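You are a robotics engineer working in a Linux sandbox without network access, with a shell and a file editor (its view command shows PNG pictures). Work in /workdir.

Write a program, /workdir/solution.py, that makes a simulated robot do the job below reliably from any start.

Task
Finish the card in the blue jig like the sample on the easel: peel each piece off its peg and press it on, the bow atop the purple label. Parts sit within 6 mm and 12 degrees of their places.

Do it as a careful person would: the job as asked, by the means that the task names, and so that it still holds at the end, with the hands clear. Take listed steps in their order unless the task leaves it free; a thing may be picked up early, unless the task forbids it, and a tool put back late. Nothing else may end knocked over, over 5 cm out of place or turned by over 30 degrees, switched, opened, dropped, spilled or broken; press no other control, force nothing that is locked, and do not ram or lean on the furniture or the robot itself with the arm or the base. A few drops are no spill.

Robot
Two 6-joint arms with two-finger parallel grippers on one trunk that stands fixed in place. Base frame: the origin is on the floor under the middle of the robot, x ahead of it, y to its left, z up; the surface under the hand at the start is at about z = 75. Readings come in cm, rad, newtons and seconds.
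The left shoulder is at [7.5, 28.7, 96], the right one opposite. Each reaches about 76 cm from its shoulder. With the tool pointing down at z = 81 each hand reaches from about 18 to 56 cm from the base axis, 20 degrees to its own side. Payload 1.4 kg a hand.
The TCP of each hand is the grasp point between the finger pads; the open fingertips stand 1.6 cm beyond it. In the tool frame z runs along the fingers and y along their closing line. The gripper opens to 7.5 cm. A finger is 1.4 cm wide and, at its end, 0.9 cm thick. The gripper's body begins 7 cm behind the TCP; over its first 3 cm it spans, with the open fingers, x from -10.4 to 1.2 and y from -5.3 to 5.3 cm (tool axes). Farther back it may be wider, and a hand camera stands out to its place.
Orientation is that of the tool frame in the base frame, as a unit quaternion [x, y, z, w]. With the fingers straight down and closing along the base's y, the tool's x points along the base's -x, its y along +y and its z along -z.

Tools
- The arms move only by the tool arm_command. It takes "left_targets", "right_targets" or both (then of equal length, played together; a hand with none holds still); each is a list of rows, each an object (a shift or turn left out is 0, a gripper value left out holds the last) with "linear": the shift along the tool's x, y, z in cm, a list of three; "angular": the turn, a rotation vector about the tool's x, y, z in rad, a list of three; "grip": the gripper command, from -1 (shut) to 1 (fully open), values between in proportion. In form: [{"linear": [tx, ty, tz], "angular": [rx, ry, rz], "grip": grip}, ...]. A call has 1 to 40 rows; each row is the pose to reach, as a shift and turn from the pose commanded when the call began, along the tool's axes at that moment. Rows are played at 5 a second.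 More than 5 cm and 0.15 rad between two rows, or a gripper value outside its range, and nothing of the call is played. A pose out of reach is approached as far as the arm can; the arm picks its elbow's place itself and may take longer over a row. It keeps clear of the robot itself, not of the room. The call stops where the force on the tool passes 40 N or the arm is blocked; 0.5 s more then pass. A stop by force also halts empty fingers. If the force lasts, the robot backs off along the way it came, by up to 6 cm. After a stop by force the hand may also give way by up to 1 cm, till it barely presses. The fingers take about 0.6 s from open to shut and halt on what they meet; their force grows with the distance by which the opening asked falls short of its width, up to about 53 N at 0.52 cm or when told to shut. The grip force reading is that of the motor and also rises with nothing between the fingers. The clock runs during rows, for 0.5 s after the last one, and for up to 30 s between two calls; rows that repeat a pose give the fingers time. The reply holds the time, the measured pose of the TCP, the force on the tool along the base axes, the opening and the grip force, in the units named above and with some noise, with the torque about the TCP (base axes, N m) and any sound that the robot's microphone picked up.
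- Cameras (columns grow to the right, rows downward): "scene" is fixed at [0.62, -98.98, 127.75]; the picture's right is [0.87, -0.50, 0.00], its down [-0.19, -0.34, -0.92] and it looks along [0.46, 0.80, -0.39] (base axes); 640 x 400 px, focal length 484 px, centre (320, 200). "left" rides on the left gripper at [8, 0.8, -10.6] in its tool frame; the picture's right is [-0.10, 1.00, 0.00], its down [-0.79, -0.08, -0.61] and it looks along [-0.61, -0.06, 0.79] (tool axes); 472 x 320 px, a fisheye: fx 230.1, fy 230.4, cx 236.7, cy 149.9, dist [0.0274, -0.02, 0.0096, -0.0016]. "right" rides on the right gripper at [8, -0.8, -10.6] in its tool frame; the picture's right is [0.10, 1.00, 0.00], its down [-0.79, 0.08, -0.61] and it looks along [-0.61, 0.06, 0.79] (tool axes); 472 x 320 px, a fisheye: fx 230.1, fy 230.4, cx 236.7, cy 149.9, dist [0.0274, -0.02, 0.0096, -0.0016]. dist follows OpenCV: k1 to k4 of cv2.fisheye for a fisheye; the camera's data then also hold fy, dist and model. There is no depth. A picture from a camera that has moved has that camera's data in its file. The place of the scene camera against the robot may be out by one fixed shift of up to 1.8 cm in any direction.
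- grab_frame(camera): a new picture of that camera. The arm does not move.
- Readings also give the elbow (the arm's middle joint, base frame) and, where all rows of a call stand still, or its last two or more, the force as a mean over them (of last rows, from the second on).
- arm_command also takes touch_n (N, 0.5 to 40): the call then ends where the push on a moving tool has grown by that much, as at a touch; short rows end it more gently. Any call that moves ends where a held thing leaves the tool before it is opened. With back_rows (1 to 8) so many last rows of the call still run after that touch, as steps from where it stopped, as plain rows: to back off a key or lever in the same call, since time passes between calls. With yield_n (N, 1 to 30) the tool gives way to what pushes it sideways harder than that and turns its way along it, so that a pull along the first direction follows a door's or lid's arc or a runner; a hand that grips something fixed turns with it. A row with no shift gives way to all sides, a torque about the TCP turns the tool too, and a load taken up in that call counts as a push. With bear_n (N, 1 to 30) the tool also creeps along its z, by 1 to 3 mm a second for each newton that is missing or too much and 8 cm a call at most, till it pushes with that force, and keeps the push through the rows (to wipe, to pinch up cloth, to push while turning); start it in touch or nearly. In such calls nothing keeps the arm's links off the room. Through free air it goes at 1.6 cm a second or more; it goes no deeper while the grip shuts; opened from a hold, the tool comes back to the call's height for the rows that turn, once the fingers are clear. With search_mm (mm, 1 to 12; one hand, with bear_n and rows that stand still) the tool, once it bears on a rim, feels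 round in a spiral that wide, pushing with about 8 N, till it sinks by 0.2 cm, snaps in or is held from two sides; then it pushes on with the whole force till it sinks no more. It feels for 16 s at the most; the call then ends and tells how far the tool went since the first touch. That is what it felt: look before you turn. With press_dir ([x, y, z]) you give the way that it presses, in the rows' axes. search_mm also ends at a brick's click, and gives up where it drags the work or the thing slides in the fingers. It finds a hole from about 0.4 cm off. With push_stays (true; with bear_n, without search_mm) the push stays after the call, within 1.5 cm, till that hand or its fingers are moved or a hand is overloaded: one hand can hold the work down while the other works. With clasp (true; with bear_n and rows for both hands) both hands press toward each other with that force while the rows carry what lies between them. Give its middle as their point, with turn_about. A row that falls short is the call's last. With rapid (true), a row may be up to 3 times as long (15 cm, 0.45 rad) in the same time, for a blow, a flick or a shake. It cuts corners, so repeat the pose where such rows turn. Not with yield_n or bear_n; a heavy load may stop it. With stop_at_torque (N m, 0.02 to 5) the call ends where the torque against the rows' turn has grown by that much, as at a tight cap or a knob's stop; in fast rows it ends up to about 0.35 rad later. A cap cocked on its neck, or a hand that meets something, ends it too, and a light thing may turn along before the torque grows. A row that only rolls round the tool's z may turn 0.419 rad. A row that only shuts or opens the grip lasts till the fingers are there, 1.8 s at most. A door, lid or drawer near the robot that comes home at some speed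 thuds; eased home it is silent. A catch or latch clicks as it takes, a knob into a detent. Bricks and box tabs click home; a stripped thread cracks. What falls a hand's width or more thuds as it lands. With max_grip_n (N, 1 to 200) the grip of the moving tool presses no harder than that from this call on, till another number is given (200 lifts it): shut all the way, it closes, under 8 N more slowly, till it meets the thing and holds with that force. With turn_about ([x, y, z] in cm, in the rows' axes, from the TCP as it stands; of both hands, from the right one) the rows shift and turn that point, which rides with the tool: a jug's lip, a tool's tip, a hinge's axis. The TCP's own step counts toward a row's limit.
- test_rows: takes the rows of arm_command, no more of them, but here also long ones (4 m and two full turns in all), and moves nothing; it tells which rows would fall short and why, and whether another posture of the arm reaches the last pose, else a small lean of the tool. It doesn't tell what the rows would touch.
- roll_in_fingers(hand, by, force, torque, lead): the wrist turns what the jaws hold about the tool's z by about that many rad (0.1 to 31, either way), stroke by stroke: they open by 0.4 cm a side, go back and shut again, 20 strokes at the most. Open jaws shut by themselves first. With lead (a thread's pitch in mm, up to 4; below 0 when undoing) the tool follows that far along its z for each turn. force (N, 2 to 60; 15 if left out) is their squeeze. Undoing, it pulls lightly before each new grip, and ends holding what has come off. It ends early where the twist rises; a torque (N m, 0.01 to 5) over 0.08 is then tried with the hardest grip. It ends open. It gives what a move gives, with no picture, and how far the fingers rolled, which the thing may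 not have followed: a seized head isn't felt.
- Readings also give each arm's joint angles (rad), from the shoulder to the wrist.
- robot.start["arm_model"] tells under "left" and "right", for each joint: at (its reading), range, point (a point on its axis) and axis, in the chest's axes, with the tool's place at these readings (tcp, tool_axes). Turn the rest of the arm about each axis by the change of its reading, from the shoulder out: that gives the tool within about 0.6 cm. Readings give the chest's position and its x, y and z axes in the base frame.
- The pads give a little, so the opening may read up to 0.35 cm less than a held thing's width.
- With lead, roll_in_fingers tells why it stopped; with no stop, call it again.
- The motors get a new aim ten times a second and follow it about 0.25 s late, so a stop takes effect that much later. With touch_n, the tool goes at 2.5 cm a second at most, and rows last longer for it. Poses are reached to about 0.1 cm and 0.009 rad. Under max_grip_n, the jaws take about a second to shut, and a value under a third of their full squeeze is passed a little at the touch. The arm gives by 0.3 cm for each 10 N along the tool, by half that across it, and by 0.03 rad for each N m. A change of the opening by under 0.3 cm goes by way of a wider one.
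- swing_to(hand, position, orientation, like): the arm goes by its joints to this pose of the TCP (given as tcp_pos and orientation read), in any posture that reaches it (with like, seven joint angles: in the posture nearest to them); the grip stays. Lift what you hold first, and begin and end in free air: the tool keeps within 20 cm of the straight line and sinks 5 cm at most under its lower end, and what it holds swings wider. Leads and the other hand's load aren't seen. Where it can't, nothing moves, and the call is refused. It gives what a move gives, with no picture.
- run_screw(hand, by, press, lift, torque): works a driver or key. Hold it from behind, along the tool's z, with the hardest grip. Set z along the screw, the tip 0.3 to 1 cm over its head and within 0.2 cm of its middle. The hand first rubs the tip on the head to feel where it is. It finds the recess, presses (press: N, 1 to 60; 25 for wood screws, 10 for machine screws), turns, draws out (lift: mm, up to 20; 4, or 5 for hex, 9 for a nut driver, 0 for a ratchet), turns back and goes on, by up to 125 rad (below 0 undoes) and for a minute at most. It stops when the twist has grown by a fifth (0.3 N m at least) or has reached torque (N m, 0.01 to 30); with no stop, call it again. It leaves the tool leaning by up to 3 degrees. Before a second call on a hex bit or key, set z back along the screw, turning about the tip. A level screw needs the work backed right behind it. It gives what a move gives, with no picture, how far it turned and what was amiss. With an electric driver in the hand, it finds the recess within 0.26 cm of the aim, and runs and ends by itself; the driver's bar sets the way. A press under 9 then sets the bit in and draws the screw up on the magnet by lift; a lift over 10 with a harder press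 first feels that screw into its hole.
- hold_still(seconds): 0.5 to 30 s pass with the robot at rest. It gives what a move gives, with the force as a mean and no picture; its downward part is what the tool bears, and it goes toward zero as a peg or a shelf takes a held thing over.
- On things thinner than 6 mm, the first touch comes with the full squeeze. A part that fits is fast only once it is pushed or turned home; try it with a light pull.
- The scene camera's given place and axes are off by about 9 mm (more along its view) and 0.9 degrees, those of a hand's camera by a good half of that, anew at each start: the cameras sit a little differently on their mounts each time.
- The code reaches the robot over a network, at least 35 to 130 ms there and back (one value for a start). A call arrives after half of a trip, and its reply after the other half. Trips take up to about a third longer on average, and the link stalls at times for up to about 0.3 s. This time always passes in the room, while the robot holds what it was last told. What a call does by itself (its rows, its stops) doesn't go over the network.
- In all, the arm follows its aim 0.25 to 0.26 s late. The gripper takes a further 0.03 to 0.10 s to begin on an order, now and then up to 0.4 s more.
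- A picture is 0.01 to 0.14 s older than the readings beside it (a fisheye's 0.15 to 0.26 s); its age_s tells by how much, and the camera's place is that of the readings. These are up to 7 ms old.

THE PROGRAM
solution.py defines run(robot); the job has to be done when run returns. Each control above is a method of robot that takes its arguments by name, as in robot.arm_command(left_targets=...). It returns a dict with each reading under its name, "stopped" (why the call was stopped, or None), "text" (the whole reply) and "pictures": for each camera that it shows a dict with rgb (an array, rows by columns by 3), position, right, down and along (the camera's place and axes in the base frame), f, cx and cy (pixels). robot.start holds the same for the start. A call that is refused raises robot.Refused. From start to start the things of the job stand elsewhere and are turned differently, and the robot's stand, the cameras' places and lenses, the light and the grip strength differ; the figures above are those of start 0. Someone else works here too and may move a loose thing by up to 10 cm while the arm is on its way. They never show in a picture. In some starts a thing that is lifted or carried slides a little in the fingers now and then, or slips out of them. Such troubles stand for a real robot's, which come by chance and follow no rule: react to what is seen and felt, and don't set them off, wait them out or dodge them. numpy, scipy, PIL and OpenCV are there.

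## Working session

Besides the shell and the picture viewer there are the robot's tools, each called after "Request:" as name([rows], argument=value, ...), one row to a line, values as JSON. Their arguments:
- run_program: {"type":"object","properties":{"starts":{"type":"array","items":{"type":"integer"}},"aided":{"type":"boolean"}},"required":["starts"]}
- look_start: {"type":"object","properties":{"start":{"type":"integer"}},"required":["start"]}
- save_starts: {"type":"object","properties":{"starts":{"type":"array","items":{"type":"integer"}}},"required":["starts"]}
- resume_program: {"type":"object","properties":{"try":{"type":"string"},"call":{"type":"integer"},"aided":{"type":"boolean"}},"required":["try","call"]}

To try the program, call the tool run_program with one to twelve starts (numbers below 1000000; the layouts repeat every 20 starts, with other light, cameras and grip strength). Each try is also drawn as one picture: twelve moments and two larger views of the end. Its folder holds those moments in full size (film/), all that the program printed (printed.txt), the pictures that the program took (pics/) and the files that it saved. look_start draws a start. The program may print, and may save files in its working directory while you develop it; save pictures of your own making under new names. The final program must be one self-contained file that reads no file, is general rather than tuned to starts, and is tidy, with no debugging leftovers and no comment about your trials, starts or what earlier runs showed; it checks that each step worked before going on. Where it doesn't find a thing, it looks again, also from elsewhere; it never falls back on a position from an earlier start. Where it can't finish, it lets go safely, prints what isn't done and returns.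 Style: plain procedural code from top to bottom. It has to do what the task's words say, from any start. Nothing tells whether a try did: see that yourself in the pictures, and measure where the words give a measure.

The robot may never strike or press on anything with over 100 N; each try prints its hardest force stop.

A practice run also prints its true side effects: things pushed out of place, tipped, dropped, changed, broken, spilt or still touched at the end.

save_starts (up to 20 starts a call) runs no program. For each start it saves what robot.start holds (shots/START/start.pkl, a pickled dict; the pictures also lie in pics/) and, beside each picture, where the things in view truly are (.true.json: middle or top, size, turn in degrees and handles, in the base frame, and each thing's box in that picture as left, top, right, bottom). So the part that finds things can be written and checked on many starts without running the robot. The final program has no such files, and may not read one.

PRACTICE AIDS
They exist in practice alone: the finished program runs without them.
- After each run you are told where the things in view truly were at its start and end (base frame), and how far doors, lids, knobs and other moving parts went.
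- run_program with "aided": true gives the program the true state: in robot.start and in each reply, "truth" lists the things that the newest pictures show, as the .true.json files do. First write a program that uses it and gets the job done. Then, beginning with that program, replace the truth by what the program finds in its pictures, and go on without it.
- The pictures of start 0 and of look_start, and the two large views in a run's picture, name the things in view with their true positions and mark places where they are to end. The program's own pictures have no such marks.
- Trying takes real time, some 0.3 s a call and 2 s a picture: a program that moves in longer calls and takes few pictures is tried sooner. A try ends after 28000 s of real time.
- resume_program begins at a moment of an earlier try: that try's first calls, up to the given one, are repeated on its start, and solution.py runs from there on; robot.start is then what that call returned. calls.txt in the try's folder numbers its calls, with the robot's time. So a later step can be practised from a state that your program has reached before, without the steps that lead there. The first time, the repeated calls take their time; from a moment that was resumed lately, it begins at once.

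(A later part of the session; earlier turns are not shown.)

```bash
cd /workdir; cat runs/052_start99/log.txt | cut -c1-220 | head -300
```

```text
    #1 l n5 [-10.33   5.94  -0.91] -> (37.07 11.98 96.03 y152 t0) F [ 6 -3  2] gap 7.48 0.1  
    #4 l n5 [ 8.48 11.31 -0.08] -> (34.80 26.15 95.97 y146 t0) F [ 0 -1  0] gap 7.48 0.1  
    #7 r n5 [-7.07  2.58 -0.98] -> (37.21 -11.90 96.06 y-152 t0) F [-4 -3 -2] gap 7.52 0.0  
    #10 r n5 [  8.6  -11.38   0.03] -> (35.04 -26.04 96.05 y-145 t1) F [3 1 0] gap 7.52 0.1  
STATION (26.62 11.27 74.54 y-90 t0) [446, 425, 361, 370, 411, 446]
    #13 r n9 [ 9.83 -8.37 -1.42] -> (49.39 5.17 22.38 y-90 t0) F [ 3 -1  1] gap 7.52 0.1  
    #14 l n6 [ 3.83 -2.43  3.31] -> (-15.10 3.86 17.74 y-121 t0) F [4 0 1] gap 7.48 0.1  
   look #16 l agree 338/238 (-15.08 3.75 17.88 y-120 t0) rest [-0.08 -0.12  0.24 -0.06 -0.01  0.05]
    #17 l n7 [-6.98  2.78 -0.15] -> (-13.96 11.22 17.85 y-120 t0) F [-4  1 -1] gap 7.48 0.1  
   look #19 l agree 415/267 (-13.87 11.28 18.01 y-120 t0) rest [-0.08 -0.13 -0.19  0.   -0.1   0.15]
EASEL (-15.75 10.25 0.00 y-3 t0) true(-15.9 10.3 7.5 y-3 t0)
SEARCH ['bat', 'banner', 'pumpkin', 'moon', 'label', 'bow']
    #20 l n22 [-16.36 -23.38   8.9 ] -> (14.63 13.43 8.59 y-30 t30) F [ 3 -3 -3] gap 7.48 0.0  
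   look #22 l agree 217/150 (14.34 13.56 8.13 y-30 t30) rest [-0.04  0.04  0.08  0.07  0.02 -0.15]
   fit moon (5.25 -2.89 1.29 y0 t1) [1.] [0.98]
   fit moon (5.22 -2.95 1.20 y0 t0) [1.] [0.98]
   fit pumpkin (27.53 13.22 0.40 y-81 t0) [1.] [0.95]
   fit banner (21.63 8.36 1.08 y171 t19) [1.] [0.97]
    #23 l n21 [-20.1   27.9  -27.13] -> (-26.68 5.49 22.68 y-90 t0) F [-2 -1 -2] gap 7.48 0.0  
    #24 r n12 [ 3.22 18.98 13.  ] -> (31.87 0.70 8.76 y-90 t30) F [-3  0  1] gap 7.52 0.0  
   look #26 r agree 419/210 (31.87 1.37 8.65 y-91 t29) rest [-0.06 -0.41 -0.18  0.15 -0.06  0.01]
   fit bow (7.24 8.59 0.91 y23 t22) [1.] [0.9]
   fit label (34.11 -9.26 0.53 y0 t5) [0.88] [0.96]
   fit label (34.11 -9.31 0.40 y0 t0) [0.88] [0.96]
   fit bat (22.90 -9.58 0.70 y-86 t9) [0.77] [0.89]
  found bat (22.90 -9.58 0.70 y-86 t9) true(22.9 -9.5 0.6 y-87 t9)
  found banner (21.63 8.36 1.08 y-9 t19) true(21.7 8.3 0.7 y-9 t25)
  found pumpkin (27.53 13.22 0.40 y-81 t0) true(27.6 13.2 0.2 y-81 t0)
  found moon (5.22 -2.95 1.20 y0 t0) true(5.3 -2.9 1.0 y-116 t1)
  found label (34.11 -9.31 0.40 y-28 t0) true(34.2 -9.3 0.2 y-28 t0)
  found bow (7.24 8.59 0.91 y23 t22) true(7.3 8.7 1.0 y28 t31)
    #27 r n15 [-1.29 28.7   1.27] -> (4.24 0.91 5.50 y-90 t10) F [-4 -5  1] gap 7.52 0.0  
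   look #29 r agree 298/168 (4.48 0.87 5.12 y-90 t10) rest [-0.22  0.1   0.12  0.03 -0.13 -0.18]
   fit moon (5.26 -2.92 1.33 y0 t4) [1.] [0.99]
   fit moon (5.23 -2.90 1.20 y0 t0) [1.] [0.99]
    #30 r n14 [ 4.77  0.47 -1.61] -> (3.80 -3.27 6.65 y-30 t20) F [ 2  4 -1] gap 7.52 0.0  
   look #32 r agree 249/136 (4.42 -3.28 6.34 y-30 t18) rest [-0.9   0.58  0.19  0.02 -0.15 -0.14]
MEASURE moon try 1 True (5.22 -2.89 1.20 y-0 t0) true(5.3 -2.9 1.0 y-116 t1) miss 7.91 0 #32
GRASP moon ready True left cost 0.5 final 1 fall 0.00 w 5.9/7.2 lean 0 (5.22 -2.89 0.84 y-150 t0)
    #33 r n23 [ 28.13 -31.3  -27.14] -> (49.54 5.43 22.45 y-90 t1) F [-4  1 -2] gap 7.52 0.1  
    #34 l n19 [  7.22 -31.78  18.2 ] -> (5.27 -2.90 3.83 y-150 t0) F [-1  1  1] gap 7.48 0.0  
    #35 l n2 [] max_g=200 -> (5.27 -2.90 3.83 y-150 t0) F [0 0 2] gap 7.2 0.1  
   look #37 l agree 204/105 (5.02 -2.66 3.64 y-150 t1) rest [ 0.47 -0.12  0.03  0.13  0.13 -0.16]
   fit moon (5.27 -2.91 1.20 y-0 t0) [1.] [0.97]
    #38 l n4 [-0.1  -0.36  1.3 ] -> (5.21 -2.89 2.47 y-150 t0) F [-1  0  1] gap 7.2 0.1  
   look #40 l agree 192/96 (5.12 -2.77 2.45 y-150 t0) rest [ 0.44 -0.2   0.06  0.18  0.14 -0.12]
   fit moon (5.27 -2.90 1.20 y-0 t0) [1.] [0.96]
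    #41 l n3 [-0.07 -0.2   0.8 ] -> (5.28 -2.82 1.59 y-150 t0) F [-1  3  2] gap 7.2 0.1  
  hover (5.27 -2.90 0.84 y-150 t0) (5.27 -2.90 1.20 y-0 t0) true(5.3 -2.9 1.0 y-116 t1)
    #42 l n6 [ 0.04 -0.08  0.85] -> (5.38 -2.88 0.89 y-150 t0) F [1 1 6] gap 7.19 0.0  
  touch 0.05
    #43 l n2 [ 0.    0.   -0.19] -> (5.37 -2.89 0.96 y-150 t0) F [ 2 -1  1] gap 7.19 0.2  
    #44 l n2 [] max_g=7.5 -> (5.36 -2.97 0.93 y-150 t0) F [1 0 0] gap 5.75 7.2  
   look #46 l agree 184/92 (5.27 -2.99 0.91 y-150 t0) rest [ 0.47  0.    0.15  0.12  0.17 -0.13]
  rim 52
    #47 l n2 [-0.01 -0.    0.01] -> (5.24 -2.97 0.95 y-143 t0) F [0 0 1] gap 5.74 7.5  
    #48 l n3 [-0.   -0.01  0.02] -> (5.59 -2.84 0.93 y-156 t1) F [ 3 -2  3] gap 5.72 6.9  
    #49 l n2 [ 0.34 -0.01  0.02] -> (5.26 -2.92 0.90 y-151 t0) F [ 1 -2  5] gap 5.72 6.6  
    #50 l n4 [ 0.    0.02 -1.  ] -> (4.94 -3.10 1.83 y-150 t0) F [-1  1  2] gap 4.72 0.1 stopped in row 4 (left hand): the held t ['stopped in row 4 (left hand): the held thing left the tool; the commanded pose is now th
   look #52 l agree 206/109 (5.08 -3.16 1.84 y-150 t0) rest [ 0.45 -0.11  0.09  0.05  0.11 -0.13]
  rim 57
PEEL True
    #53 l n5 [-0.3   0.05 -1.29] -> (5.29 -2.98 3.12 y-150 t0) F [ 0  0 -2] gap 0.0 9.6  
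   look #55 l agree 252/128 (5.33 -3.03 3.07 y-150 t0) rest [ 0.36  0.02  0.06 -0.    0.06 -0.15]
  held (0.04 0.10 -0.27 y-150 t0) -> None gap 0.0 at None true(5.1 -3.2 1.0 y-117 t1)
    #56 l n7 [ 0.02  0.07 -3.19] -> (5.27 -3.07 6.23 y-150 t0) F [ 1  0 -2] gap 0.0 9.7  
    #57 l n2 [] max_g=200 -> (5.31 -3.07 6.29 y-150 t0) F [0 0 0] gap 7.5 0.0  
PICK moon FAILED #57
    #58 l n8 [-4.23 -1.05  1.19] -> (9.24 -2.07 5.26 y-150 t10) F [-2  5  1] gap 7.5 0.1  
   look #60 l agree 203/106 (9.25 -1.89 5.00 y-150 t10) rest [ 0.17 -0.13  0.31  0.14  0.02 -0.28]
   fit moon (5.04 -3.16 1.35 y-0 t5) [1.] [0.99]
   fit moon (5.01 -3.17 1.20 y-0 t0) [1.] [0.99]
    #61 l n19 [ 3.52  2.19 -0.48] -> (5.35 -1.35 6.45 y-60 t20) F [ 2 -3 -1] gap 7.5 0.1  
   look #63 l agree 283/142 (5.16 -1.40 6.45 y-60 t19) rest [-0.17  0.   -0.05 -0.04  0.11 -0.01]
MEASURE moon try 2 True (5.03 -3.17 1.20 y-0 t0) true(5.1 -3.2 1.0 y-117 t1) miss 8.01 0 #63
GRASP moon ready True left cost 0.6 final 1 fall 0.00 w 5.9/7.2 lean 0 (5.03 -3.17 0.84 y-120 t0)
    #64 l n15 [1.79 1.14 1.87] -> (5.10 -3.06 4.08 y-120 t0) F [-2  2  1] gap 7.5 0.0  
    #65 l n2 [] max_g=200 -> (5.14 -3.11 4.08 y-120 t0) F [0 0 0] gap 7.2 0.1  
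   look #67 l agree 258/152 (5.03 -3.10 3.98 y-120 t0) rest [-0.1  -0.24 -0.18  0.01  0.1  -0.1 ]
   fit moon (4.99 -3.19 1.20 y-0 t0) [1.] [0.99]
    #68 l n4 [ 0.08 -0.05  1.64] -> (4.91 -3.10 2.34 y-120 t0) F [-1  0  1] gap 7.2 0.1  
   look #70 l agree 211/132 (4.95 -3.14 2.37 y-120 t0) rest [-0.02 -0.23 -0.24 -0.03  0.06 -0.06]
   fit moon (4.97 -3.19 1.20 y-0 t0) [1.] [0.98]
    #71 l n3 [ 0.02 -0.06  0.73] -> (4.92 -3.17 1.57 y-120 t0) F [0 1 3] gap 7.2 0.0  
  hover (4.97 -3.19 0.84 y-120 t0) (4.97 -3.19 1.20 y-0 t0) true(5.1 -3.2 1.0 y-117 t1)
    #72 l n6 [-0.01 -0.07  0.83] -> (4.89 -3.23 0.76 y-120 t0) F [0 0 5] gap 7.2 0.2  
  touch -0.08
    #73 l n2 [ 0.    0.   -0.14] -> (4.88 -3.20 0.80 y-120 t0) F [-2  2  0] gap 7.2 0.1  
    #74 l n2 [] max_g=7.5 -> (5.00 -3.23 0.88 y-120 t0) F [0 0 0] gap 5.77 6.3  
   look #76 l agree 200/117 (4.98 -3.18 0.87 y-120 t0) rest [ 0.17  0.04 -0.1   0.02  0.08 -0.07]
  rim 61
    #77 l n2 [-0.    0.    0.01] -> (4.90 -3.12 0.82 y-113 t1) F [ 2 -3  0] gap 5.77 6.3  
    #78 l n3 [ 0.03 -0.09 -0.07] -> (5.09 -3.28 0.96 y-126 t0) F [0 0 0] gap 5.77 6.3  
    #79 l n2 [-0.02  0.15  0.1 ] -> (4.98 -3.12 0.83 y-121 t0) F [ 0 -1  0] gap 5.77 6.3  
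    #80 l n4 [ 0.01  0.02 -1.  ] -> (5.06 -3.06 1.74 y-121 t0) F [ 0  0 -2] gap 5.77 6.7  
   look #82 l agree 199/122 (5.08 -3.11 1.72 y-121 t0) rest [ 0.13  0.11 -0.26 -0.04  0.06 -0.08]
  rim 56
PEEL True
    #83 l n5 [ 0.15  0.02 -1.37] -> (4.94 -3.30 3.08 y-120 t0) F [ 0 -1 -1] gap 5.77 6.5  
   look #85 l agree 231/140 (4.99 -3.24 3.07 y-120 t0) rest [-0.1  -0.09 -0.17  0.03  0.01 -0.08]
   fit moon (4.96 -3.21 3.39 y0 t1) [0.83] [0.94]
  held (-0.02 0.05 -0.32 y-120 t0) -> (-0.01 0.04 -0.32 y-120 t0) gap 5.77 at (4.96 -3.21 3.39 y0 t1) true(5.0 -3.2 3.3 y-117 t1)
PICK moon ok #85
  put to (0.16 3.19 1.20 y0 t0) fall 0.00
    #86 l n7 [-3.14  7.29  0.27] -> (0.17 3.13 3.08 y-119 t0) F [-3  3  0] gap 5.77 6.0  
   look #88 l agree 296/161 (0.20 3.20 3.20 y-119 t0) rest [-0.08 -0.02  0.07  0.08 -0.01  0.05]
   fit moon (0.19 3.20 3.51 y1 t0) [0.83] [0.94]
  held (-0.01 0.04 -0.32 y-120 t0) -> (0.01 0.01 -0.32 y-120 t1) gap 5.77 at (0.19 3.20 3.51 y1 t0) true(0.2 3.2 3.4 y-116 t1)
    #89 l n4 [-0.   -0.01  1.31] -> (0.04 3.17 1.81 y-120 t1) F [ 1 -1  0] gap 5.77 6.1  
   look #91 l agree 264/142 (-0.00 3.11 1.80 y-120 t1) rest [ 0.07  0.13 -0.01  0.03  0.02  0.03]
   fit moon (-0.01 3.13 2.11 y-0 t1) [0.83] [0.95]
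  held (0.01 0.01 -0.32 y-120 t1) -> (-0.00 0.01 -0.31 y-120 t1) gap 5.77 at (-0.01 3.13 2.11 y-0 t1) true(-0.0 3.1 2.0 y-117 t0)
    #92 l n2 [-0.15 -0.11  0.36] -> (0.18 3.24 1.62 y-120 t1) F [ 0 -1  1] gap 5.77 5.8  
    #93 l n2 [ 0.05 -0.02  0.24] -> (0.09 3.17 1.29 y-120 t1) F [ 2 -3 -1] gap 5.77 6.5  
    #94 l n3 [-0.06 -0.07  0.38] -> (0.24 3.11 0.92 y-120 t1) F [-2  2  0] gap 5.77 6.1  
  touch -0.08
    #95 l n2 [] max_g=200 -> (0.27 3.05 0.89 y-121 t1) F [-2  2  1] gap 6.59 0.0  
PUT moon ok (0.26 3.07 1.21 y-0 t0) #95
    #96 l n7 [ 0.08  0.04 -3.2 ] -> (0.17 3.03 3.84 y-120 t1) F [ 0  0 -2] gap 6.59 0.1  
    #97 l n2 [] max_g=200 -> (0.27 3.16 3.95 y-120 t1) F [ 0  0 -1] gap 7.49 0.0  
    #98 l n5 [-3.03 -1.2  -1.9 ] -> (2.99 5.18 5.76 y-120 t0) F [0 0 0] gap 7.49 0.1  
   look #100 l agree 338/178 (2.91 5.25 5.69 y-120 t0) rest [-0.17  0.14  0.07  0.08  0.09 -0.04]
   fit moon (0.21 3.20 1.31 y0 t2) [1.] [0.99]
   fit moon (0.24 3.20 1.20 y0 t0) [1.] [0.99]
    #101 l n21 [ 4.78 -0.14 -0.46] -> (1.05 0.85 6.37 y135 t10) F [ 2 -3 -1] gap 7.49 0.0  
   look #103 l agree 384/194 (1.04 0.80 6.41 y135 t10) rest [ 0.19 -0.16 -0.06 -0.03 -0.    0.03]
MEASURE moon try 3 True (0.24 3.20 1.20 y0 t0) true(0.3 3.2 1.0 y-117 t0) miss 0.08 0 #103
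    #104 l n18 [2.23 1.17 2.33] -> (0.24 3.05 3.67 y-135 t0) F [ 0 -1  0] gap 7.49 0.0  
   look #106 l agree 303/158 (0.31 3.00 3.70 y-135 t0) rest [ 0.14  0.11 -0.09 -0.05 -0.07  0.04]
    #107 l n2 [] max_g=10 -> (0.27 3.02 3.68 y-135 t0) F [0 0 0] gap 0.0 0.1  
    #108 l n4 [-0.13  0.11  1.48] -> (0.30 3.22 2.23 y-135 t0) F [0 0 1] gap 0.0 0.1  
    #109 l n2 [0.06 0.01 0.43] -> (0.27 3.20 1.82 y-135 t0) F [ 0 -1  1] gap 0.0 0.1  
    #110 l n5 [0.01 0.01 0.72] -> (0.21 3.20 1.21 y-135 t0) F [-2  1  4] gap 0.0 0.0  
  touch 0.01
    #111 l n20 [] bear_=13 -> (0.17 3.16 1.12 y-135 t0) F [-2  1 15] gap 0.0 0.1  
    #112 l n7 [ 0.06  0.07 -3.2 ] -> (0.18 3.26 3.70 y-135 t0) F [ 0 -1 -1] gap 0.0 0.1  
    #113 l n2 [] max_g=200 -> (0.10 3.20 3.65 y-135 t0) F [ 1 -1  0] gap 7.46 0.1  
PRESS moon True #113
    #114 l n16 [-10.97 -20.93   0.37] -> (22.77 -4.22 3.27 y-75 t30) F [-3  4  0] gap 7.46 0.0  
   look #116 l agree 258/116 (22.74 -3.95 2.94 y-75 t29) rest [-0.07 -0.29  0.09  0.17  0.03 -0.25]
   fit bat (22.92 -9.56 0.70 y-88 t9) [0.8] [0.93]
    #117 l n25 [ -9.12  45.56 -26.92] -> (-26.49 5.36 22.61 y-90 t0) F [0 1 0] gap 7.46 0.0  
    #118 r n17 [ 8.07 29.37 16.08] -> (23.95 -3.49 3.87 y-45 t10) F [-2 -2  1] gap 7.52 0.0  
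   look #120 r agree 197/79 (23.71 -3.32 3.86 y-45 t9) rest [ 0.13 -0.18 -0.02  0.1   0.08 -0.05]
MEASURE bat try 1 True (22.91 -9.54 0.70 y-88 t9) true(22.9 -9.5 0.6 y-87 t9) miss 22.23 88 #120
GRASP bat ready False left cost 11.0 final 0 fall 0.26 w 2.8/4.1 lean -7 (22.89 -9.27 0.32 y-87 t9)
GRASP bat ready True left cost 11.0 final 0 fall 0.26 w 2.8/4.1 lean -7 (22.89 -9.27 0.32 y-87 t9)
    #121 r n17 [ 16.36 -25.35 -15.97] -> (49.06 5.21 22.35 y-90 t0) F [-3  1 -2] gap 7.52 0.2  
    #122 l n25 [ 13.65 -49.67  18.46] -> (22.73 -8.92 3.29 y-87 t8) F [ 3 -5  0] gap 7.46 0.1  
    #123 l n2 [] max_g=200 -> (22.63 -8.96 3.29 y-87 t9) F [ 1 -1  0] gap 4.07 0.0  
   look #125 l agree 100/62 (22.64 -8.96 3.03 y-86 t9) rest [ 0.27  0.07  0.22  0.08  0.02 -0.36]
   fit bat (22.91 -9.54 0.70 y-88 t9) [0.] [0.]
    #126 l n4 [-0.03 -0.34  1.19] -> (22.87 -9.05 1.97 y-87 t9) F [0 3 0] gap 4.07 0.0  
   look #128 l agree 63/33 (22.84 -8.95 1.99 y-87 t9) rest [ 0.22 -0.08  0.23  0.14  0.06 -0.3 ]
   fit bat (22.91 -9.54 0.70 y-88 t9) [0.] [0.]
    #129 l n3 [-0.07 -0.12  0.87] -> (22.97 -9.00 1.11 y-87 t9) F [ 2 -3  2] gap 4.07 0.1  
  hover (22.89 -9.27 0.32 y-87 t9) (22.91 -9.54 0.70 y-88 t9) true(22.9 -9.5 0.6 y-87 t9)
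    #130 l n6 [0.13 0.02 0.92] -> (22.94 -9.30 0.31 y-87 t9) F [-1  4  2] gap 4.06 0.1  
  touch -0.01
    #131 l n2 [] max_g=7.5 -> (23.11 -9.28 0.28 y-87 t8) F [ 2 -3  1] gap 2.79 10.9  
    #132 l n7 [-0.01  0.14 -2.22] -> (23.01 -9.08 2.18 y-87 t9) F [ 0 -1 -3] gap 2.79 10.7  
   look #134 l agree 61/39 (23.11 -9.15 2.22 y-87 t9) rest [ 0.21  0.18  0.18  0.05 -0.01 -0.31]
   fit bat (22.92 -9.41 2.65 y-88 t9) [0.] [0.]
  held (0.31 0.24 -0.37 y0 t17) -> (0.31 0.24 -0.37 y0 t17) gap 2.79 at (22.92 -9.41 2.65 y-88 t9) true(23.0 -9.5 2.6 y-86 t13)
PICK bat ok #134
  put to (18.00 1.00 1.00 y-90 t0) fall 0.31
    #135 l n8 [-10.61   4.4   -1.6 ] -> (19.71 -2.08 4.15 y-89 t14) F [-4  5  1] gap 1.68 0.0 stopped in row 6 (left hand): the held t ['stopped in row 6 (left hand): the held thing left the tool; the commanded pose is n
  TRAVEL FAILED left (18.24 1.19 2.87 y-90 t17)
PUT bat FAILED None #135
    #136 l n7 [ 0.75  0.16 -3.08] -> (19.77 -2.10 7.17 y-89 t14) F [-1  0 -2] gap 0.01 12.8  
    #137 l n2 [] max_g=200 -> (19.84 -2.21 7.29 y-89 t14) F [ 0  0 -1] gap 7.44 0.1  
    #138 l n6 [-4.33  0.14  1.35] -> (19.51 1.75 4.90 y-75 t10) F [ 1 -2 -1] gap 7.44 0.1  
   look #140 l agree 400/187 (19.56 1.59 5.09 y-75 t10) rest [-0.16  0.12 -0.26 -0.1  -0.05 -0.07]
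    #141 l n22 [ 5.61  0.99 -0.16] -> (20.55 -3.73 6.54 y165 t20) F [ 2 -2 -2] gap 7.44 0.1  
   look #143 l agree 226/112 (20.31 -3.82 6.27 y165 t19) rest [ 0.66 -0.18 -0.05 -0.06  0.18 -0.26]
MEASURE bat try 2 False None true(19.6 -3.4 0.8 y-106 t180)  #143
SEARCH ['bat']
    #144 l n10 [-1.55  0.24 -4.34] -> (20.09 -3.49 10.85 y165 t0) F [-2  7 -1] gap 7.44 0.0  
   look #146 l agree 250/114 (20.11 -3.53 10.74 y165 t0) rest [ 0.32 -0.16  0.11 -0.06  0.05 -0.19]
    #147 l n19 [3.67 8.93 0.59] -> (19.22 6.45 10.64 y-135 t20) F [-1  2 -1] gap 7.44 0.1  
   look #149 l agree 223/104 (19.20 6.17 10.53 y-136 t19) rest [ 0.22  0.25 -0.46 -0.3  -0.06 -0.04]
    #150 l n22 [ 26.97  31.92 -21.26] -> (-26.86 5.41 22.17 y-90 t0) F [-3  0 -1] gap 7.44 0.0  
    #151 r n13 [ 9.4  19.12  9.6 ] -> (31.96 -4.82 11.13 y-90 t0) F [-1  0  2] gap 7.52 0.1  
   look #153 r agree 431/201 (32.06 -4.95 11.14 y-90 t0) rest [ 0.33 -0.14  0.07 -0.07 -0.06  0.01]
    #154 r n17 [-4.91 29.74 -0.11] -> (3.06 -0.67 10.80 y-90 t10) F [-2 -5  0] gap 7.52 0.2  
   look #156 r agree 443/216 (3.13 -0.58 10.56 y-90 t10) rest [-0.15  0.18 -0.09  0.06 -0.06 -0.18]
    #157 r n16 [-11.69 -30.51  -1.93] -> (31.73 12.04 10.84 y-90 t10) F [-4 -2  0] gap 7.52 0.0  
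   look #159 r agree 243/114 (31.75 12.13 11.04 y-91 t9) rest [ 0.21 -0.41 -0.14  0.09 -0.03  0.2 ]
    #160 r n10 [10.54 13.59  3.29] -> (19.40 0.65 9.10 y-89 t30) F [-5 -2  1] gap 7.52 0.1  
   look #162 r agree 457/221 (19.37 0.69 8.86 y-90 t30) rest [ 0.08 -0.43 -0.07  0.06  0.01 -0.11]
    #163 r n15 [-2.54 12.87 -5.23] -> (6.98 5.30 10.63 y-90 t19) F [2 3 0] gap 7.52 0.1  
   look #165 r agree 289/146 (7.19 5.21 10.57 y-90 t19) rest [-0.22  0.49  0.02 -0.06 -0.16 -0.06]
    #166 r n17 [  3.58 -35.46  -1.86] -> (40.85 1.28 11.29 y-90 t1) F [ 1 -1  0] gap 7.52 0.0  
   look #168 r agree 318/156 (40.87 1.30 11.40 y-90 t1) rest [ 0.05 -0.29 -0.15  0.06 -0.    0.12]
    #169 r n15 [-18.1   17.76  -0.12] -> (23.45 18.48 11.14 y-60 t0) F [2 1 1] gap 7.52 0.1  
   look #171 r agree 229/124 (23.39 18.46 10.99 y-60 t0) rest [ 0.08  0.29 -0.16 -0.01  0.05 -0.13]
    #172 r n9 [-4.91 13.37 -1.06] -> (9.75 15.58 11.31 y-45 t10) F [-6 -6 -1] gap 7.52 0.1  
   look #174 r agree 214/110 (9.65 15.46 11.53 y-44 t9) rest [-0.77  0.34  0.19 -0.1   0.11  0.09]
    #175 r n20 [ 34.13 -21.22 -17.06] -> (49.42 5.33 22.20 y-90 t0) F [-1  0 -1] gap 7.52 0.1  
    #176 l n15 [ -6.02 -24.38  10.78] -> (-2.15 10.91 10.91 y-105 t0) F [-2  1  1] gap 7.44 0.1  
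   look #178 l agree 271/154 (-2.17 11.00 11.12 y-105 t1) rest [-0.51 -0.11  0.06 -0.01 -0.03  0.18]
    #179 l n16 [ 11.9   22.29 -10.89] -> (-26.85 5.54 22.46 y-90 t0) F [-3  0 -2] gap 7.44 0.0  
    #180 r n11 [-11.96  10.2   11.29] -> (40.00 16.95 10.81 y-76 t10) F [-5 -1  0] gap 7.52 0.1  
   look #182 r agree 177/96 (39.94 17.07 10.96 y-76 t9) rest [ 0.19 -0.31 -0.01  0.07  0.06  0.16]
  found bat None true(19.6 -3.4 0.8 y-106 t180)
  found banner (21.67 8.35 0.85 y-10 t27) true(21.7 8.3 0.7 y-9 t25)
  found pumpkin (27.53 13.22 0.40 y-81 t0) true(27.6 13.2 0.2 y-81 t0)
  found label (34.11 -9.31 0.40 y-28 t0) true(34.2 -9.3 0.2 y-28 t0)
  found bow (7.26 8.68 0.81 y25 t28) true(7.3 8.7 1.0 y28 t31)
GRASP label ready False right cost 15.4 final 0 fall 0.00 w 3.6/4.3 lean -11 (34.05 -8.78 0.19 y-83 t12)
    #183 r n12 [-1.61 21.99  4.34] -> (20.01 11.72 5.05 y-75 t10) F [-6 -4  0] gap 7.52 0.1  
   look #185 r agree 263/130 (20.08 11.81 5.12 y-75 t11) rest [-0.02  0.11  0.02  0.1  -0.04  0.11]
    #186 r n15 [ 3.04 -0.58 -1.57] -> (21.76 9.55 6.31 y-135 t20) F [ 1  0 -1] gap 7.52 0.0  
   look #188 r agree 155/76 (21.96 9.50 6.41 y-135 t19) rest [ 0.31  0.07  0.1  -0.03 -0.13  0.07]
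MEASURE banner try 1 True (21.73 8.35 0.84 y-9 t29) true(21.7 8.3 0.7 y-9 t25) miss 23.70 31 #188
GRASP banner ready True right cost 8.4 final 0 fall 0.27 w 5.1/6.4 lean 9 (21.77 8.37 0.61 y-104 t12)
    #189 r n9 [ 1.61 -0.83  2.23] -> (21.73 8.51 3.83 y-104 t12) F [-3 -2  1] gap 7.52 0.2  
    #190 r n2 [] max_g=200 -> (21.74 8.33 3.80 y-103 t12) F [ 2  2 -1] gap 6.38 0.1  
   look #192 r agree 199/90 (21.79 8.37 3.87 y-103 t12) rest [ 0.18  0.18  0.01  0.02 -0.1   0.1 ]
   fit banner (21.74 8.36 0.83 y-8 t29) [1.] [0.96]
    #193 r n4 [0.42 0.2  1.7 ] -> (21.86 8.46 2.11 y-103 t12) F [0 0 1] gap 6.38 0.0  
   look #195 r agree 178/83 (21.81 8.45 2.15 y-103 t12) rest [ 0.14  0.12  0.12  0.01 -0.04  0.12]
   fit banner (21.74 8.38 0.82 y-8 t29) [1.] [0.95]
    #196 r n3 [0.23 0.1  0.72] -> (21.81 8.45 1.34 y-103 t12) F [-2 -1  1] gap 6.38 0.0  
  hover (21.78 8.40 0.59 y-103 t12) (21.74 8.38 0.82 y-8 t29) true(21.7 8.3 0.7 y-9 t25)
    #197 r n6 [0.25 0.12 0.81] -> (21.75 8.34 0.55 y-103 t12) F [0 0 1] gap 6.38 0.1  
    #198 r n3 [-0.02  0.02  0.23] -> (21.77 8.42 0.50 y-103 t11) F [-4 -2  4] gap 6.41 0.1  
  touch -0.08
    #199 r n2 [-0.03 -0.01 -0.11] -> (21.74 8.39 0.52 y-103 t11) F [-2 -2  2] gap 6.38 0.1  
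    #200 r n2 [] max_g=7.5 -> (21.74 8.39 0.50 y-103 t11) F [0 0 2] gap 4.98 7.4  
    #201 r n7 [-0.52 -0.24 -2.12] -> (21.84 8.44 2.48 y-103 t11) F [ 4  3 -3] gap 4.98 7.4  
   look #203 r agree 197/87 (21.85 8.44 2.43 y-103 t11) rest [ 0.16  0.15  0.07  0.02 -0.04  0.06]
   fit banner (21.93 9.14 2.36 y-20 t28) [0.87] [0.89]
  held (-0.05 -0.03 -0.32 y-95 t38) -> (-0.68 0.10 0.17 y-84 t37) gap 4.98 at (21.93 9.14 2.36 y-20 t28) true(21.8 8.6 2.7 y-17 t21)
PICK banner ok #203
  put to (9.00 13.00 0.40 y-30 t0) fall 0.43
    #204 r n9 [-0.35 13.87 -1.98] -> (8.79 12.50 2.76 y-113 t37) F [-2 -4  1] gap 4.96 7.2  
   look #206 r agree 180/90 (8.94 12.58 2.63 y-112 t37) rest [-0.01  0.4   0.16  0.06 -0.14 -0.1 ]
   fit banner (9.03 12.96 2.90 y-25 t1) [0.85] [0.9]
  held (-0.68 0.10 0.17 y-84 t37) -> (-0.47 0.06 0.02 y-89 t37) gap 4.96 at (9.03 12.96 2.90 y-25 t1) true(8.9 12.5 2.9 y-24 t6)
    #207 r n4 [0.71 0.18 0.86] -> (8.70 12.60 1.64 y-119 t37) F [-2 -3  1] gap 4.96 6.8  
   look #209 r agree 175/98 (8.92 12.75 1.60 y-119 t37) rest [-0.    0.32  0.02  0.17 -0.28 -0.13]
   fit banner (8.83 12.63 1.86 y-30 t0) [0.81] [0.91]
  held (-0.47 0.06 0.02 y-89 t37) -> (-0.03 0.01 -0.29 y-89 t37) gap 4.96 at (8.83 12.63 1.86 y-30 t0) true(8.9 12.7 1.7 y-29 t5)
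    #210 r n3 [-0.01  0.01  0.63] -> (9.06 13.08 1.16 y-119 t37) F [-1 -1  1] gap 4.96 6.8  
    #211 r n4 [ 0.33 -0.02  0.47] -> (9.10 13.06 0.63 y-119 t37) F [0 1 1] gap 4.96 6.5  
  touch -0.07
    #212 r n2 [] max_g=200 -> (9.20 13.10 0.43 y-119 t37) F [0 0 1] gap 5.75 0.0  
PUT banner ok (9.12 12.97 0.26 y-30 t0) #212
    #213 r n7 [-2.07  0.08 -2.43] -> (9.25 13.17 3.54 y-119 t37) F [ 1  0 -2] gap 5.75 0.1  
    #214 r n2 [] max_g=200 -> (9.20 13.20 3.63 y-119 t37) F [ 0  0 -1] gap 7.46 0.0  
SEARCH ['bat']
    #215 r n11 [  1.61 -15.65 -11.41] -> (17.97 -2.95 11.28 y-75 t10) F [1 3 0] gap 7.46 0.0  
   look #217 r agree 408/190 (18.04 -3.10 11.18 y-75 t10) rest [-0.32  0.2  -0.02 -0.13 -0.07 -0.09]
    #218 r n9 [-9.77 -4.92  2.56] -> (19.62 7.91 11.20 y-60 t10) F [-3 -3  0] gap 7.46 0.1  
   look #220 r agree 370/185 (19.62 7.91 11.33 y-60 t10) rest [-0.3  -0.02 -0.02 -0.05 -0.02  0.1 ]
    #221 r n16 [10.12 -1.42 -0.68] -> (26.36 0.22 9.81 y-135 t10) F [2 1 0] gap 7.46 0.1  
   look #223 r agree 221/101 (26.29 0.09 9.82 y-135 t10) rest [ 0.42 -0.34  0.05 -0.11  0.06  0.02]
    #224 r n32 [16.64 11.16 -4.99] -> (6.66 -4.87 10.89 y-0 t20) F [-2 -4 -1] gap 7.46 0.1  
   look #226 r agree 317/154 (6.69 -4.80 10.70 y-0 t19) rest [-0.96 -0.13  0.01  0.04 -0.01 -0.17]
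    #227 r n16 [ 28.94 -13.07  -9.92] -> (35.45 8.07 10.71 y0 t20) F [-4 -1 -1] gap 7.46 0.1  
   look #229 r agree 412/260 (35.34 8.17 10.91 y0 t19) rest [-0.51 -0.29  0.02  0.07  0.1   0.18]
    #230 r n24 [-18.29  12.83   4.02] -> (18.63 -5.11 11.59 y-75 t1) F [-2 -4  0] gap 7.46 0.0  
   look #232 r agree 396/179 (18.66 -5.26 11.51 y-75 t1) rest [-0.14  0.01 -0.15 -0.13 -0.01 -0.03]
    #233 r n11 [-12.76   5.07   0.95] -> (10.01 5.76 10.76 y-30 t20) F [-3 -3  0] gap 7.46 0.0  
   look #235 r agree 307/173 (9.93 5.70 10.71 y-30 t19) rest [-0.62  0.02  0.19 -0.12  0.03 -0.1 ]
    #236 r n15 [ 23.94 -14.06  -5.66] -> (37.59 5.42 8.89 y-60 t30) F [-4 -2  1] gap 7.46 0.0  
   look #238 r agree 282/146 (37.59 5.57 8.95 y-60 t29) rest [-0.02 -0.51 -0.4   0.11 -0.    0.05]
    #239 r n17 [-12.18   1.04  -9.5 ] -> (27.97 17.66 10.76 y15 t20) F [0 0 0] gap 7.46 0.1  
   look #241 r agree 384/255 (27.81 17.61 11.01 y15 t19) rest [-0.44 -0.29  0.1  -0.04  0.13  0.24]
    #242 r n10 [-16.72  -4.26   4.37] -> (10.96 16.75 11.38 y45 t10) F [-5 -4 -1] gap 7.46 0.0  
   look #244 r agree 371/224 (10.87 16.60 11.31 y45 t10) rest [-0.43 -0.17  0.15 -0.13  0.09 -0.01]
    #245 r n9 [-14.94   2.86   2.97] -> (3.51 4.09 9.65 y61 t1) F [1 4 0] gap 7.46 0.0  
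   look #247 r agree 374/206 (3.60 4.13 9.39 y60 t1) rest [-0.59 -0.01 -0.12 -0.03 -0.03 -0.25]
    #248 r n20 [28.31 34.42 -1.41] -> (44.81 12.71 10.88 y-0 t20) F [ 0 -1  0] gap 7.46 0.1  
   look #250 r agree 320/230 (44.72 12.90 11.21 y0 t20) rest [-0.31 -0.36  0.    0.16  0.09  0.31]
  found bat None true(19.6 -3.4 0.8 y-106 t180)
  found banner (9.12 12.97 0.26 y-30 t0) true(8.9 12.9 0.2 y-29 t0)
  found pumpkin (27.61 13.21 0.40 y-81 t0) true(27.6 13.2 0.2 y-81 t0)
  found label (34.11 -9.31 0.40 y-28 t0) true(34.2 -9.3 0.2 y-28 t0)
  found bow (7.26 8.68 0.81 y25 t28) true(7.3 8.7 1.0 y28 t31)
GRASP label ready False right cost 15.2 final 0 fall 0.00 w 3.6/4.3 lean -11 (34.05 -8.78 0.19 y-83 t12)
    #251 r n19 [-37.66   0.61  16.01] -> (6.31 11.39 5.32 y15 t1) F [-3 -5  0] gap 7.46 0.1  
   look #253 r agree 238/133 (6.34 11.29 5.20 y15 t0) rest [-0.53 -0.    0.18 -0.08 -0.02 -0.07]
    #254 r n26 [ 4.29 -2.11  0.21] -> (9.83 14.87 5.37 y-129 t10) F [0 0 0] gap 7.46 0.1  
    #255 r n3 [-0.19 -0.    0.01] -> (9.92 14.97 5.34 y-135 t10) F [ 6  6 -1] gap 7.46 0.0  
   look #257 r agree 178/82 (9.87 14.90 5.33 y-135 t10) rest [ 0.02  0.26  0.11 -0.07  0.04 -0.01]
   fit banner (14.73 15.38 0.40 y150 t0) [0.79] [0.98]
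MEASURE banner try 2 False (14.73 15.38 0.40 y-30 t0) true(14.8 15.4 0.2 y-30 t0)  #257
GRASP label ready False right cost 15.2 final 0 fall 0.00 w 3.6/4.3 lean -11 (34.05 -8.78 0.19 y-83 t12)
    #258 r n6 [-5.87 -2.38  0.95] -> (15.56 17.63 5.77 y-135 t10) F [ 3  2 -1] gap 7.46 0.1  
   look #260 r agree 109/58 (15.74 17.70 5.66 y-135 t10) rest [-0.3   0.14  0.07 -0.04 -0.16 -0.16]
   fit banner (14.81 15.27 0.68 y154 t12) [1.] [0.98]
   fit banner (14.86 15.37 0.40 y150 t0) [1.] [0.99]
    #261 r n25 [ 4.7   0.6  -0.73] -> (11.97 14.30 5.17 y-0 t0) F [ 3  4 -1] gap 7.46 0.1  
   look #263 r agree 225/124 (12.14 14.31 5.13 y-0 t0) rest [-0.37  0.08 -0.06  0.01 -0.15 -0.04]
MEASURE banner try 3 True (14.85 15.39 0.40 y-30 t0) true(14.8 15.4 0.2 y-30 t0) miss 23.96 30 #263
GRASP banner ready True right cost 8.2 final 0 fall 0.00 w 1.6/2.9 lean 0 (14.85 15.39 0.04 y-30 t0)
    #264 r n9 [ 3.   -0.82  2.13] -> (14.72 15.43 3.22 y-29 t0) F [2 2 0] gap 7.46 0.0  
    #265 r n2 [] max_g=200 -> (14.68 15.49 3.23 y-29 t0) F [-3 -3  1] gap 2.9 0.0  
```

```bash
cd /workdir; cat src/00_head.py src/10_geometry.py src/20_arm.py
```

```text
"""Finish the card in the blue jig: take each piece, lay it in its place and press it on.

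Lengths are in cm. The card's frame has its origin on the table under the middle of the card,
x to the card's right, y to its top and z up.
"""
from itertools import product

import cv2
import numpy as np
from numpy.linalg import inv
from scipy.ndimage import map_coordinates, maximum_filter1d
from scipy.optimize import least_squares
from scipy.spatial.transform import Rotation
from scipy.special import ndtr

UP = np.array([0.0, 0.0, 1.0])
HANDS = {"left": 1, "right": -1}
TABLE_Z = 75.0
SAG = 0.4

# The gripper, in the tool's axes from the fingertips; a finger's y counts outward from its pad.
TIP = 1.6
FULL_GAP = 7.5
JOINT_SPARE = np.array([0.1, 0.1, 0.0, 0.45, 0.03, 0.1, 0.06])
FINGER_OUTLINE = [(-3.59, 0, -4.5), (-2.09, 0, -2.1), (-0.4, 0, -0.05), (0.6, 0, 0), (0.6, 0.3, 0),
                  (0.88, 0.61, -3.06), (0.92, 1.96, -6.4)]
FINGER_PARTS = [FINGER_OUTLINE[1:6] + [(0.88, 0, -3.06)],
                FINGER_OUTLINE[:2] + FINGER_OUTLINE[5:] + [(-6.5, 0, -8), (0.9, 0, -8), (0.9, 2.3, -7.5)]]
# The steps that enclose a finger: height above the tip, back, front, thickness, and the number of points along and across.
FINGER_LEVELS = [(-0.04, -0.72, 0.72, 0.9, 3, 3), (1.12, -3.15, 0.9, 1.0, 6, 2), (2.9, -5.1, 1.0, 1.4, 8, 2),
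                 (4.7, -7.2, 1.0, 2.0, 6, 2), (6.4, -9.0, 1.0, 2.4, 6, 2)]
BODY_EDGE = (1.2, 0, -8.2)
CAMERA_AXES = {hand: [(-0.0975 * side, 0.9952, 0), (-0.787, -0.077 * side, -0.612), (-0.609, -0.0596 * side, 0.791)]
               for hand, side in HANDS.items()}

COLOURS = {name: np.array(rgb, float) for name, rgb in {
    "card": (46, 36, 38), "jig": (92, 138, 165), "mat": (190, 151, 158), "wood": (207, 172, 127),
    "white": (240, 236, 228), "tape": (110, 170, 155), "brown": (115, 88, 58), "grey": (135, 133, 128),
    "yellow": (262, 255, 145), "purple": (117, 67, 148), "orange": (250, 148, 63), "lilac": (175, 123, 200),
    "green": (165, 195, 95), "navy": (90, 82, 112), "black": (52, 50, 50), "shade": (105, 78, 83)}.items()}

# The station's plates: colour, colour around it, bounds (x0, x1, y0, y1), height of top and of foot.
PLATES = [("card", "jig", (-5.44, 5.44, -7.05, 7.05), 0.8, 0.8),
          ("jig", "mat", (-6.86, 6.86, -8.46, 8.46), 0.8, 0.0),
          ("wood", "mat", (10.6, 32.43, -7.92, 7.92), 0.6, 0.0),
          ("mat", "white", (-27.6, 34.98, -11.48, 12.97), 0.0, 0.0)]

PEGS = [(14.3, 3.98), (22.3, 3.98), (29.5, 3.98), (14.3, -4.5), (22.1, -4.5), (29.0, -4.5)]
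PEG_RADIUS, PEG_TOP = 0.6, 2.55
# Room left for the tools behind the mat (bounds, height), and for the easel until its place is known.
KEEP_OUT = [((0.1, 2.9, 17.1, 19.9), 9.5), ((16, 23, 19.7, 25), 6.5), ((16, 23, 25, 34), 8.5), ((34.5, 63, 20.5, 40), 2.0),
            ((-40, -4, 24, 50), 18.0)]
EASEL_ROOM = ((-30, -7, -11, 22), 15.3)
# The easel about the middle of its foot: half width, half depth, height, and the slope and middle of the sample.
EASEL_X, EASEL_Y, EASEL_TOP, SAMPLE_SLOPE, SAMPLE_MIDDLE = 6.8, 6.1, 15.0, 0.956, (0, -1.32, 6.28)
TABLE_EDGE = -12.0
# The slab that carries the arms (base frame), and the distance from it that the arms keep with these parts of the hand.
SLAB_FRONT, SLAB_BOTTOM, SLAB_TOP, SLAB_SPARE = 15.0, 79.8, 85.0, 1.6
SHELL = [((-9.4, 0.7, -6.1, 6.1), (5.0, 6.2, 7.4, 8.7)), ((-7.4, 0.9, -3.1, 3.1), (10, 12, 14, 16, 19, 22)),
         ((7.7, 9.4, -1.6, 1.6), (12.6, 14, 15.5))]
CELL, MAP_ORIGIN, MAP_SHAPE = 0.1, np.array([-45.0, -60.0]), (1100, 1200)

# Where the left hand stops to look for the station (x, y, yaw; base frame); the right one mirrors it.
FIRST_LOOKS = [[(37, 12, -0.5), (35, 26, -0.6)], [(42, 10, -1.0), (33, 30, 0.3)], [(30, 14, 0.0), (42, 32, -1.2)]]
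SURVEY = [(20, 9), (33, -6), (4, -4), (33, 9), (20, -6), (8, 8), (42, 0), (25, 18), (10, 17), (-4, 10), (42, 14)]
LEANS = np.radians([-30, -20, -10, 0, 10, 20, 30])
GRIP_N, PRESS_N = 7.5, 13
# The long piece that serves to rake others out from under the slab, the dip of its far end and the length of a stroke.
RAKE, RAKE_DIP, RAKE_STROKE = "banner", 0.18, 3.8
# Tries for each piece, and the cost above which a grasp waits until the pieces round it are out of the way.
TRIES, AWKWARD = 16, 16


# ---------------------------------------------------------------- geometry

def pose(R, p):
    R, p = np.asarray(R, float), np.asarray(p, float)
    T = np.zeros(np.broadcast_shapes(R.shape[:-2], p.shape[:-1]) + (4, 4))
    T[..., :3, :3], T[..., :3, 3], T[..., 3, 3] = R, p, 1
    return T


def turn(v):
    """Rotation matrices of rotation vectors."""
    v = np.array(v, float)
    return Rotation.from_rotvec(v.reshape(-1, 3)).as_matrix().reshape(v.shape + (3,))


def rotation_vector(R):
    return Rotation.from_matrix(np.array(R).reshape(-1, 3, 3)).as_rotvec().reshape(R.shape[:-1])


def spin(angle):
    return turn(np.multiply.outer(angle, UP))


def flat(x, y, z, yaw=0.0):
    return pose(spin(yaw), np.stack(np.broadcast_arrays(x, y, z), -1))


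def heading(T):
    return np.arctan2(T[..., 1, 0], T[..., 0, 0])


def carry(T, points):
    """Points (n by 3) taken through one pose or through a stack of poses."""
    return points @ np.swapaxes(T[..., :3, :3], -1, -2) + T[..., None, :3, 3]


def nudge(T, x):
    """T turned about its own origin by x[:3] and shifted by x[3:], in the outer axes."""
    return pose(turn(x[..., :3]) @ T[..., :3, :3], T[..., :3, 3] + x[..., 3:])


def difference(A, B):
    """The nudge that takes B to A."""
    R = A[..., :3, :3] @ np.swapaxes(B[..., :3, :3], -1, -2)
    return np.concatenate([rotation_vector(R), A[..., :3, 3] - B[..., :3, 3]], -1)


def raised(T, height):
    return flat(0, 0, height) @ T


def pointing_down(yaw, lean=0.0):
    """Tool axes with the camera behind the fingers, as seen along yaw, and the tips leaning ahead."""
    return spin(yaw) @ np.diag([-1.0, 1, -1]) @ turn(np.multiply.outer(lean, [0, -1.0, 0]))


def box(x0, x1, y0, y1):
    return np.array([[x0, y0], [x1, y0], [x1, y1], [x0, y1]], float)


def oval(x, y, rx, ry):
    a = np.linspace(0, 2 * np.pi, 48, endpoint=False)
    return np.c_[x + rx * np.cos(a), y + ry * np.sin(a)]


def along_rim(corners, step):
    """Points round a polygon, at most a step apart."""
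    return np.concatenate([np.linspace(a, b, int(np.linalg.norm(b - a) / step) + 1, endpoint=False)
                           for a, b in zip(corners, np.roll(corners, -1, 0))])


def lattice(xs, ys, z=0.0):
    return np.stack(np.broadcast_arrays(*np.meshgrid(xs, ys), z), -1).astype(float)


def combinations(*values):
    return [column.ravel() for column in np.meshgrid(*values)]


def soft(error, scale):
    """Residuals whose squares let outliers count for little."""
    return np.sign(error) * np.sqrt(np.log1p((error / scale) ** 2))


# ---------------------------------------------------------------- the arms
# Poses are those of the fingertips in the card's frame unless a name says otherwise.

def read_tips(w, hand, q):
    """Where the motors put the fingertips (base frame), and the Jacobian there."""
    model = w["start"]["arm_model"][hand]
    T, joints = pose(np.array(w["start"]["chest axes"]).T, w["start"]["chest position"]), []
    for i, (axis, point, at) in enumerate(zip(np.array(model["axis"]), np.array(model["point"]), model["at"])):
        R = turn(np.multiply.outer(q[..., i] - at, axis))
        T = T @ pose(R, point - R @ point)
        joints.append((T[..., :3, :3] @ axis, T[..., :3, :3] @ point + T[..., :3, 3]))
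    T = T @ pose(np.array(model["tool_axes"]).T, model["tcp"]) @ flat(0, 0, TIP)
    return T, np.stack([np.concatenate([a, np.cross(a, T[..., :3, 3] - p)], -1) for a, p in joints], -1)


def error_modes(T, J):
    """How likely offsets of the joints, of the tool and of the station shift the fingertips."""
    H = np.zeros(J.shape[:-1] + (16,))
    H[..., :7] = 0.035 * J
    H[..., :3, 7:10], H[..., 3:, 10:13] = 0.01 * T[..., :3, :3], 0.2 * T[..., :3, :3]
    H[..., 3:, 13:] = np.eye(3)
    return H


def true_tips(w, hand, q):
    """Where the fingertips really are, by what the hand's camera has shown so far."""
    fit = w["fit"][hand]
    T, J = read_tips(w, hand, q)
    nearby = np.exp(-((q - fit["q"]) ** 2).sum(-1) / 0.5)[..., None]
    return inv(w["station"]) @ nudge(T, error_modes(T, J) @ fit["offsets"] + nearby * fit["rest"]), J


def blank_fit():
    return {"A": np.eye(16), "b": np.zeros(16), "offsets": np.zeros(16), "q": 0.0, "rest": np.zeros(6), "views": 0}


def learn_tips(w, hand, q, seen):
    fit = w["fit"][hand]
    T, J = read_tips(w, hand, q)
    H, error = error_modes(T, J), difference(w["station"] @ seen, T)
    weight = np.repeat([0.006, 0.15], 3) ** -2
    fit["A"] += H.T @ (weight[:, None] * H)
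    fit["b"] += H.T @ (weight * error)
    offsets = np.linalg.solve(fit["A"], fit["b"])
    fit.update(offsets=offsets, q=q, rest=error - H @ offsets, views=fit["views"] + 1)


def joints_for(w, hand, goal):
    """Joint angles for the poses, and how far they stay inside the joints' ranges (below 0: out of reach)."""
    model = w["start"]["arm_model"][hand]
    low, high = np.array(model["range"]).T
    q = np.zeros(goal.shape[:-2] + (7,)) + model["at"]
    weight = np.repeat([20.0, 1.0], 3)
    for _ in range(14):
        T, J = true_tips(w, hand, q)
        error = (weight * difference(w["station"] @ goal, w["station"] @ T))[..., None]
        Jt = np.swapaxes(J, -1, -2) * weight
        step = np.linalg.solve(Jt @ np.swapaxes(Jt, -1, -2) + np.eye(7), Jt @ error)[..., 0]
        q = q + np.clip(step, -0.6, 0.6)
        q[..., :6] = np.clip(q[..., :6], (low + JOINT_SPARE / 2)[:6], high[:6])
        q[..., 6] = (q[..., 6] + np.pi) % (2 * np.pi) - np.pi
    room = np.minimum(q - low, high - q) - JOINT_SPARE
    return q, np.where(np.abs(error).max((-1, -2)) < 0.1, room[..., high > low].min(-1), -1.0)


def joints(w, hand):
    return np.array(w["reading"][hand + "_joint angles"])


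def tips(w, hand):
    return true_tips(w, hand, joints(w, hand))[0]


def gap(w, hand):
    return w["reading"][hand + "_finger_gap"]


def bearing(w, hand):
    """The upward force on the tool."""
    return w["reading"][hand + "_contact_force"][2]


def command(w, hand, rows, **options):
    """Play the rows; gives the reason for a stop, or None."""
    try:
        w["reading"] = reply = w["robot"].arm_command(**{hand + "_targets": rows}, **options)
    except w["robot"].Refused as refusal:
        return f"refused: {refusal}"
    if "left the tool" in (reply["stopped"] or ""):
        w["load"].pop(hand, None)
    return reply["stopped"] or ("out of reach" if "out of reach" in reply["text"] else None)


def rest(w, hand):
    """Wait until the arm stands still."""
    for _ in range(6):
        before = joints(w, hand)
        w["reading"] = w["robot"].hold_still(seconds=0.5)
        if np.abs(joints(w, hand) - before).max() < 0.005:
            return


def follow(w, hand, path, step, **options):
    """Go through the poses in rows of at most step cm."""
    q = np.concatenate([[joints(w, hand)], joints_for(w, hand, path)[0]])
    short = difference(path, true_tips(w, hand, q[1:])[0])
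    if short[:, 5].max() > 0.6 or np.abs(short * [10, 10, 10, 1, 1, 1]).max() > 3:
        return "out of reach"
    read, fine = read_tips(w, hand, q)[0] @ flat(0, 0, -TIP), []
    for last, T in zip(read, read[1:]):
        move = difference(T, last)
        count = int(max(np.linalg.norm(move[3:]) / step, np.linalg.norm(move[:3]) / 0.13)) + 1
        fine += [nudge(last, move * (i + 1) / count) for i in range(count)]
    origin = read[0]
    while fine:
        local = inv(origin) @ np.array(fine[:38])
        count = int(np.argmax(np.r_[np.abs(heading(local)) > 2.6, True]))
        rows = [{"linear": T[:3, 3].tolist(), "angular": rotation_vector(T[:3, :3]).tolist()} for T in local[:count]]
        origin, fine = fine[count - 1], fine[count:]
        stopped = command(w, hand, rows + rows[-1:], **options)
        if stopped:
            return stopped
    return None


def glide(w, hand, goal, step=1.5, **options):
    return follow(w, hand, goal[None], step, **options)


def is_at(w, hand, goal, distance, angle):
    miss = difference(goal, tips(w, hand))
    return np.linalg.norm(miss[3:] * [1, 1, 0.6]) < distance and np.linalg.norm(miss[:3]) < angle


def settle(w, hand, goal):
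    """Close in on a pose nearby, against the joints' friction. True when there."""
    for _ in range(4):
        if is_at(w, hand, goal, 0.12, 0.025) or glide(w, hand, goal, 0.8):
            break
    return is_at(w, hand, goal, 0.35, 0.06)


def travel(w, hand, goal):
    """Go to a pose by a way that the wrist can turn and that passes over everything. True when there."""
    loaded = holds(w, hand)
    for attempt in range(3):
        here, q = tips(w, hand), joints(w, hand)
        there = joints_for(w, hand, goal)[0]
        move = goal[:3, 3] - here[:3, 3]
        share = np.linspace(0, 1, int(max(np.linalg.norm(move) / 2.5, np.abs(there - q).max() / 0.1)) + 2)[:, None]
        path = true_tips(w, hand, q + share * (there - q))[0]
        straight = pose(path[:, :3, :3], here[:3, 3] + share * move)
        if attempt < 2 and joints_for(w, hand, straight)[1].min() > -0.15:
            path = straight
        path[-1] = goal
        if len(path) > 2:
            path[:, 2, 3] += maximum_filter1d(np.maximum(0, 1.2 - headroom(w, path, hand)), 3)
            path = off_slab(w, hand, path, 0.7 + attempt)
            path[:, 2, 3] += maximum_filter1d(np.maximum(0, 1.2 - headroom(w, path, hand)), 3)
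        stopped = follow(w, hand, np.concatenate([path, goal[None]]), 3.0 if loaded else 4.0)
        if not stopped and is_at(w, hand, goal, 1.0, 0.08):
            return True
        if loaded and not holds(w, hand):
            break
    return False


def holds(w, hand):
    return hand in w["load"] and gap(w, hand) > 0.6


def set_gap(w, hand, width, force=200):
    return command(w, hand, [{"grip": float(np.clip(2 * width / FULL_GAP - 1, -1, 1))}] * 2, max_grip_n=force)
```

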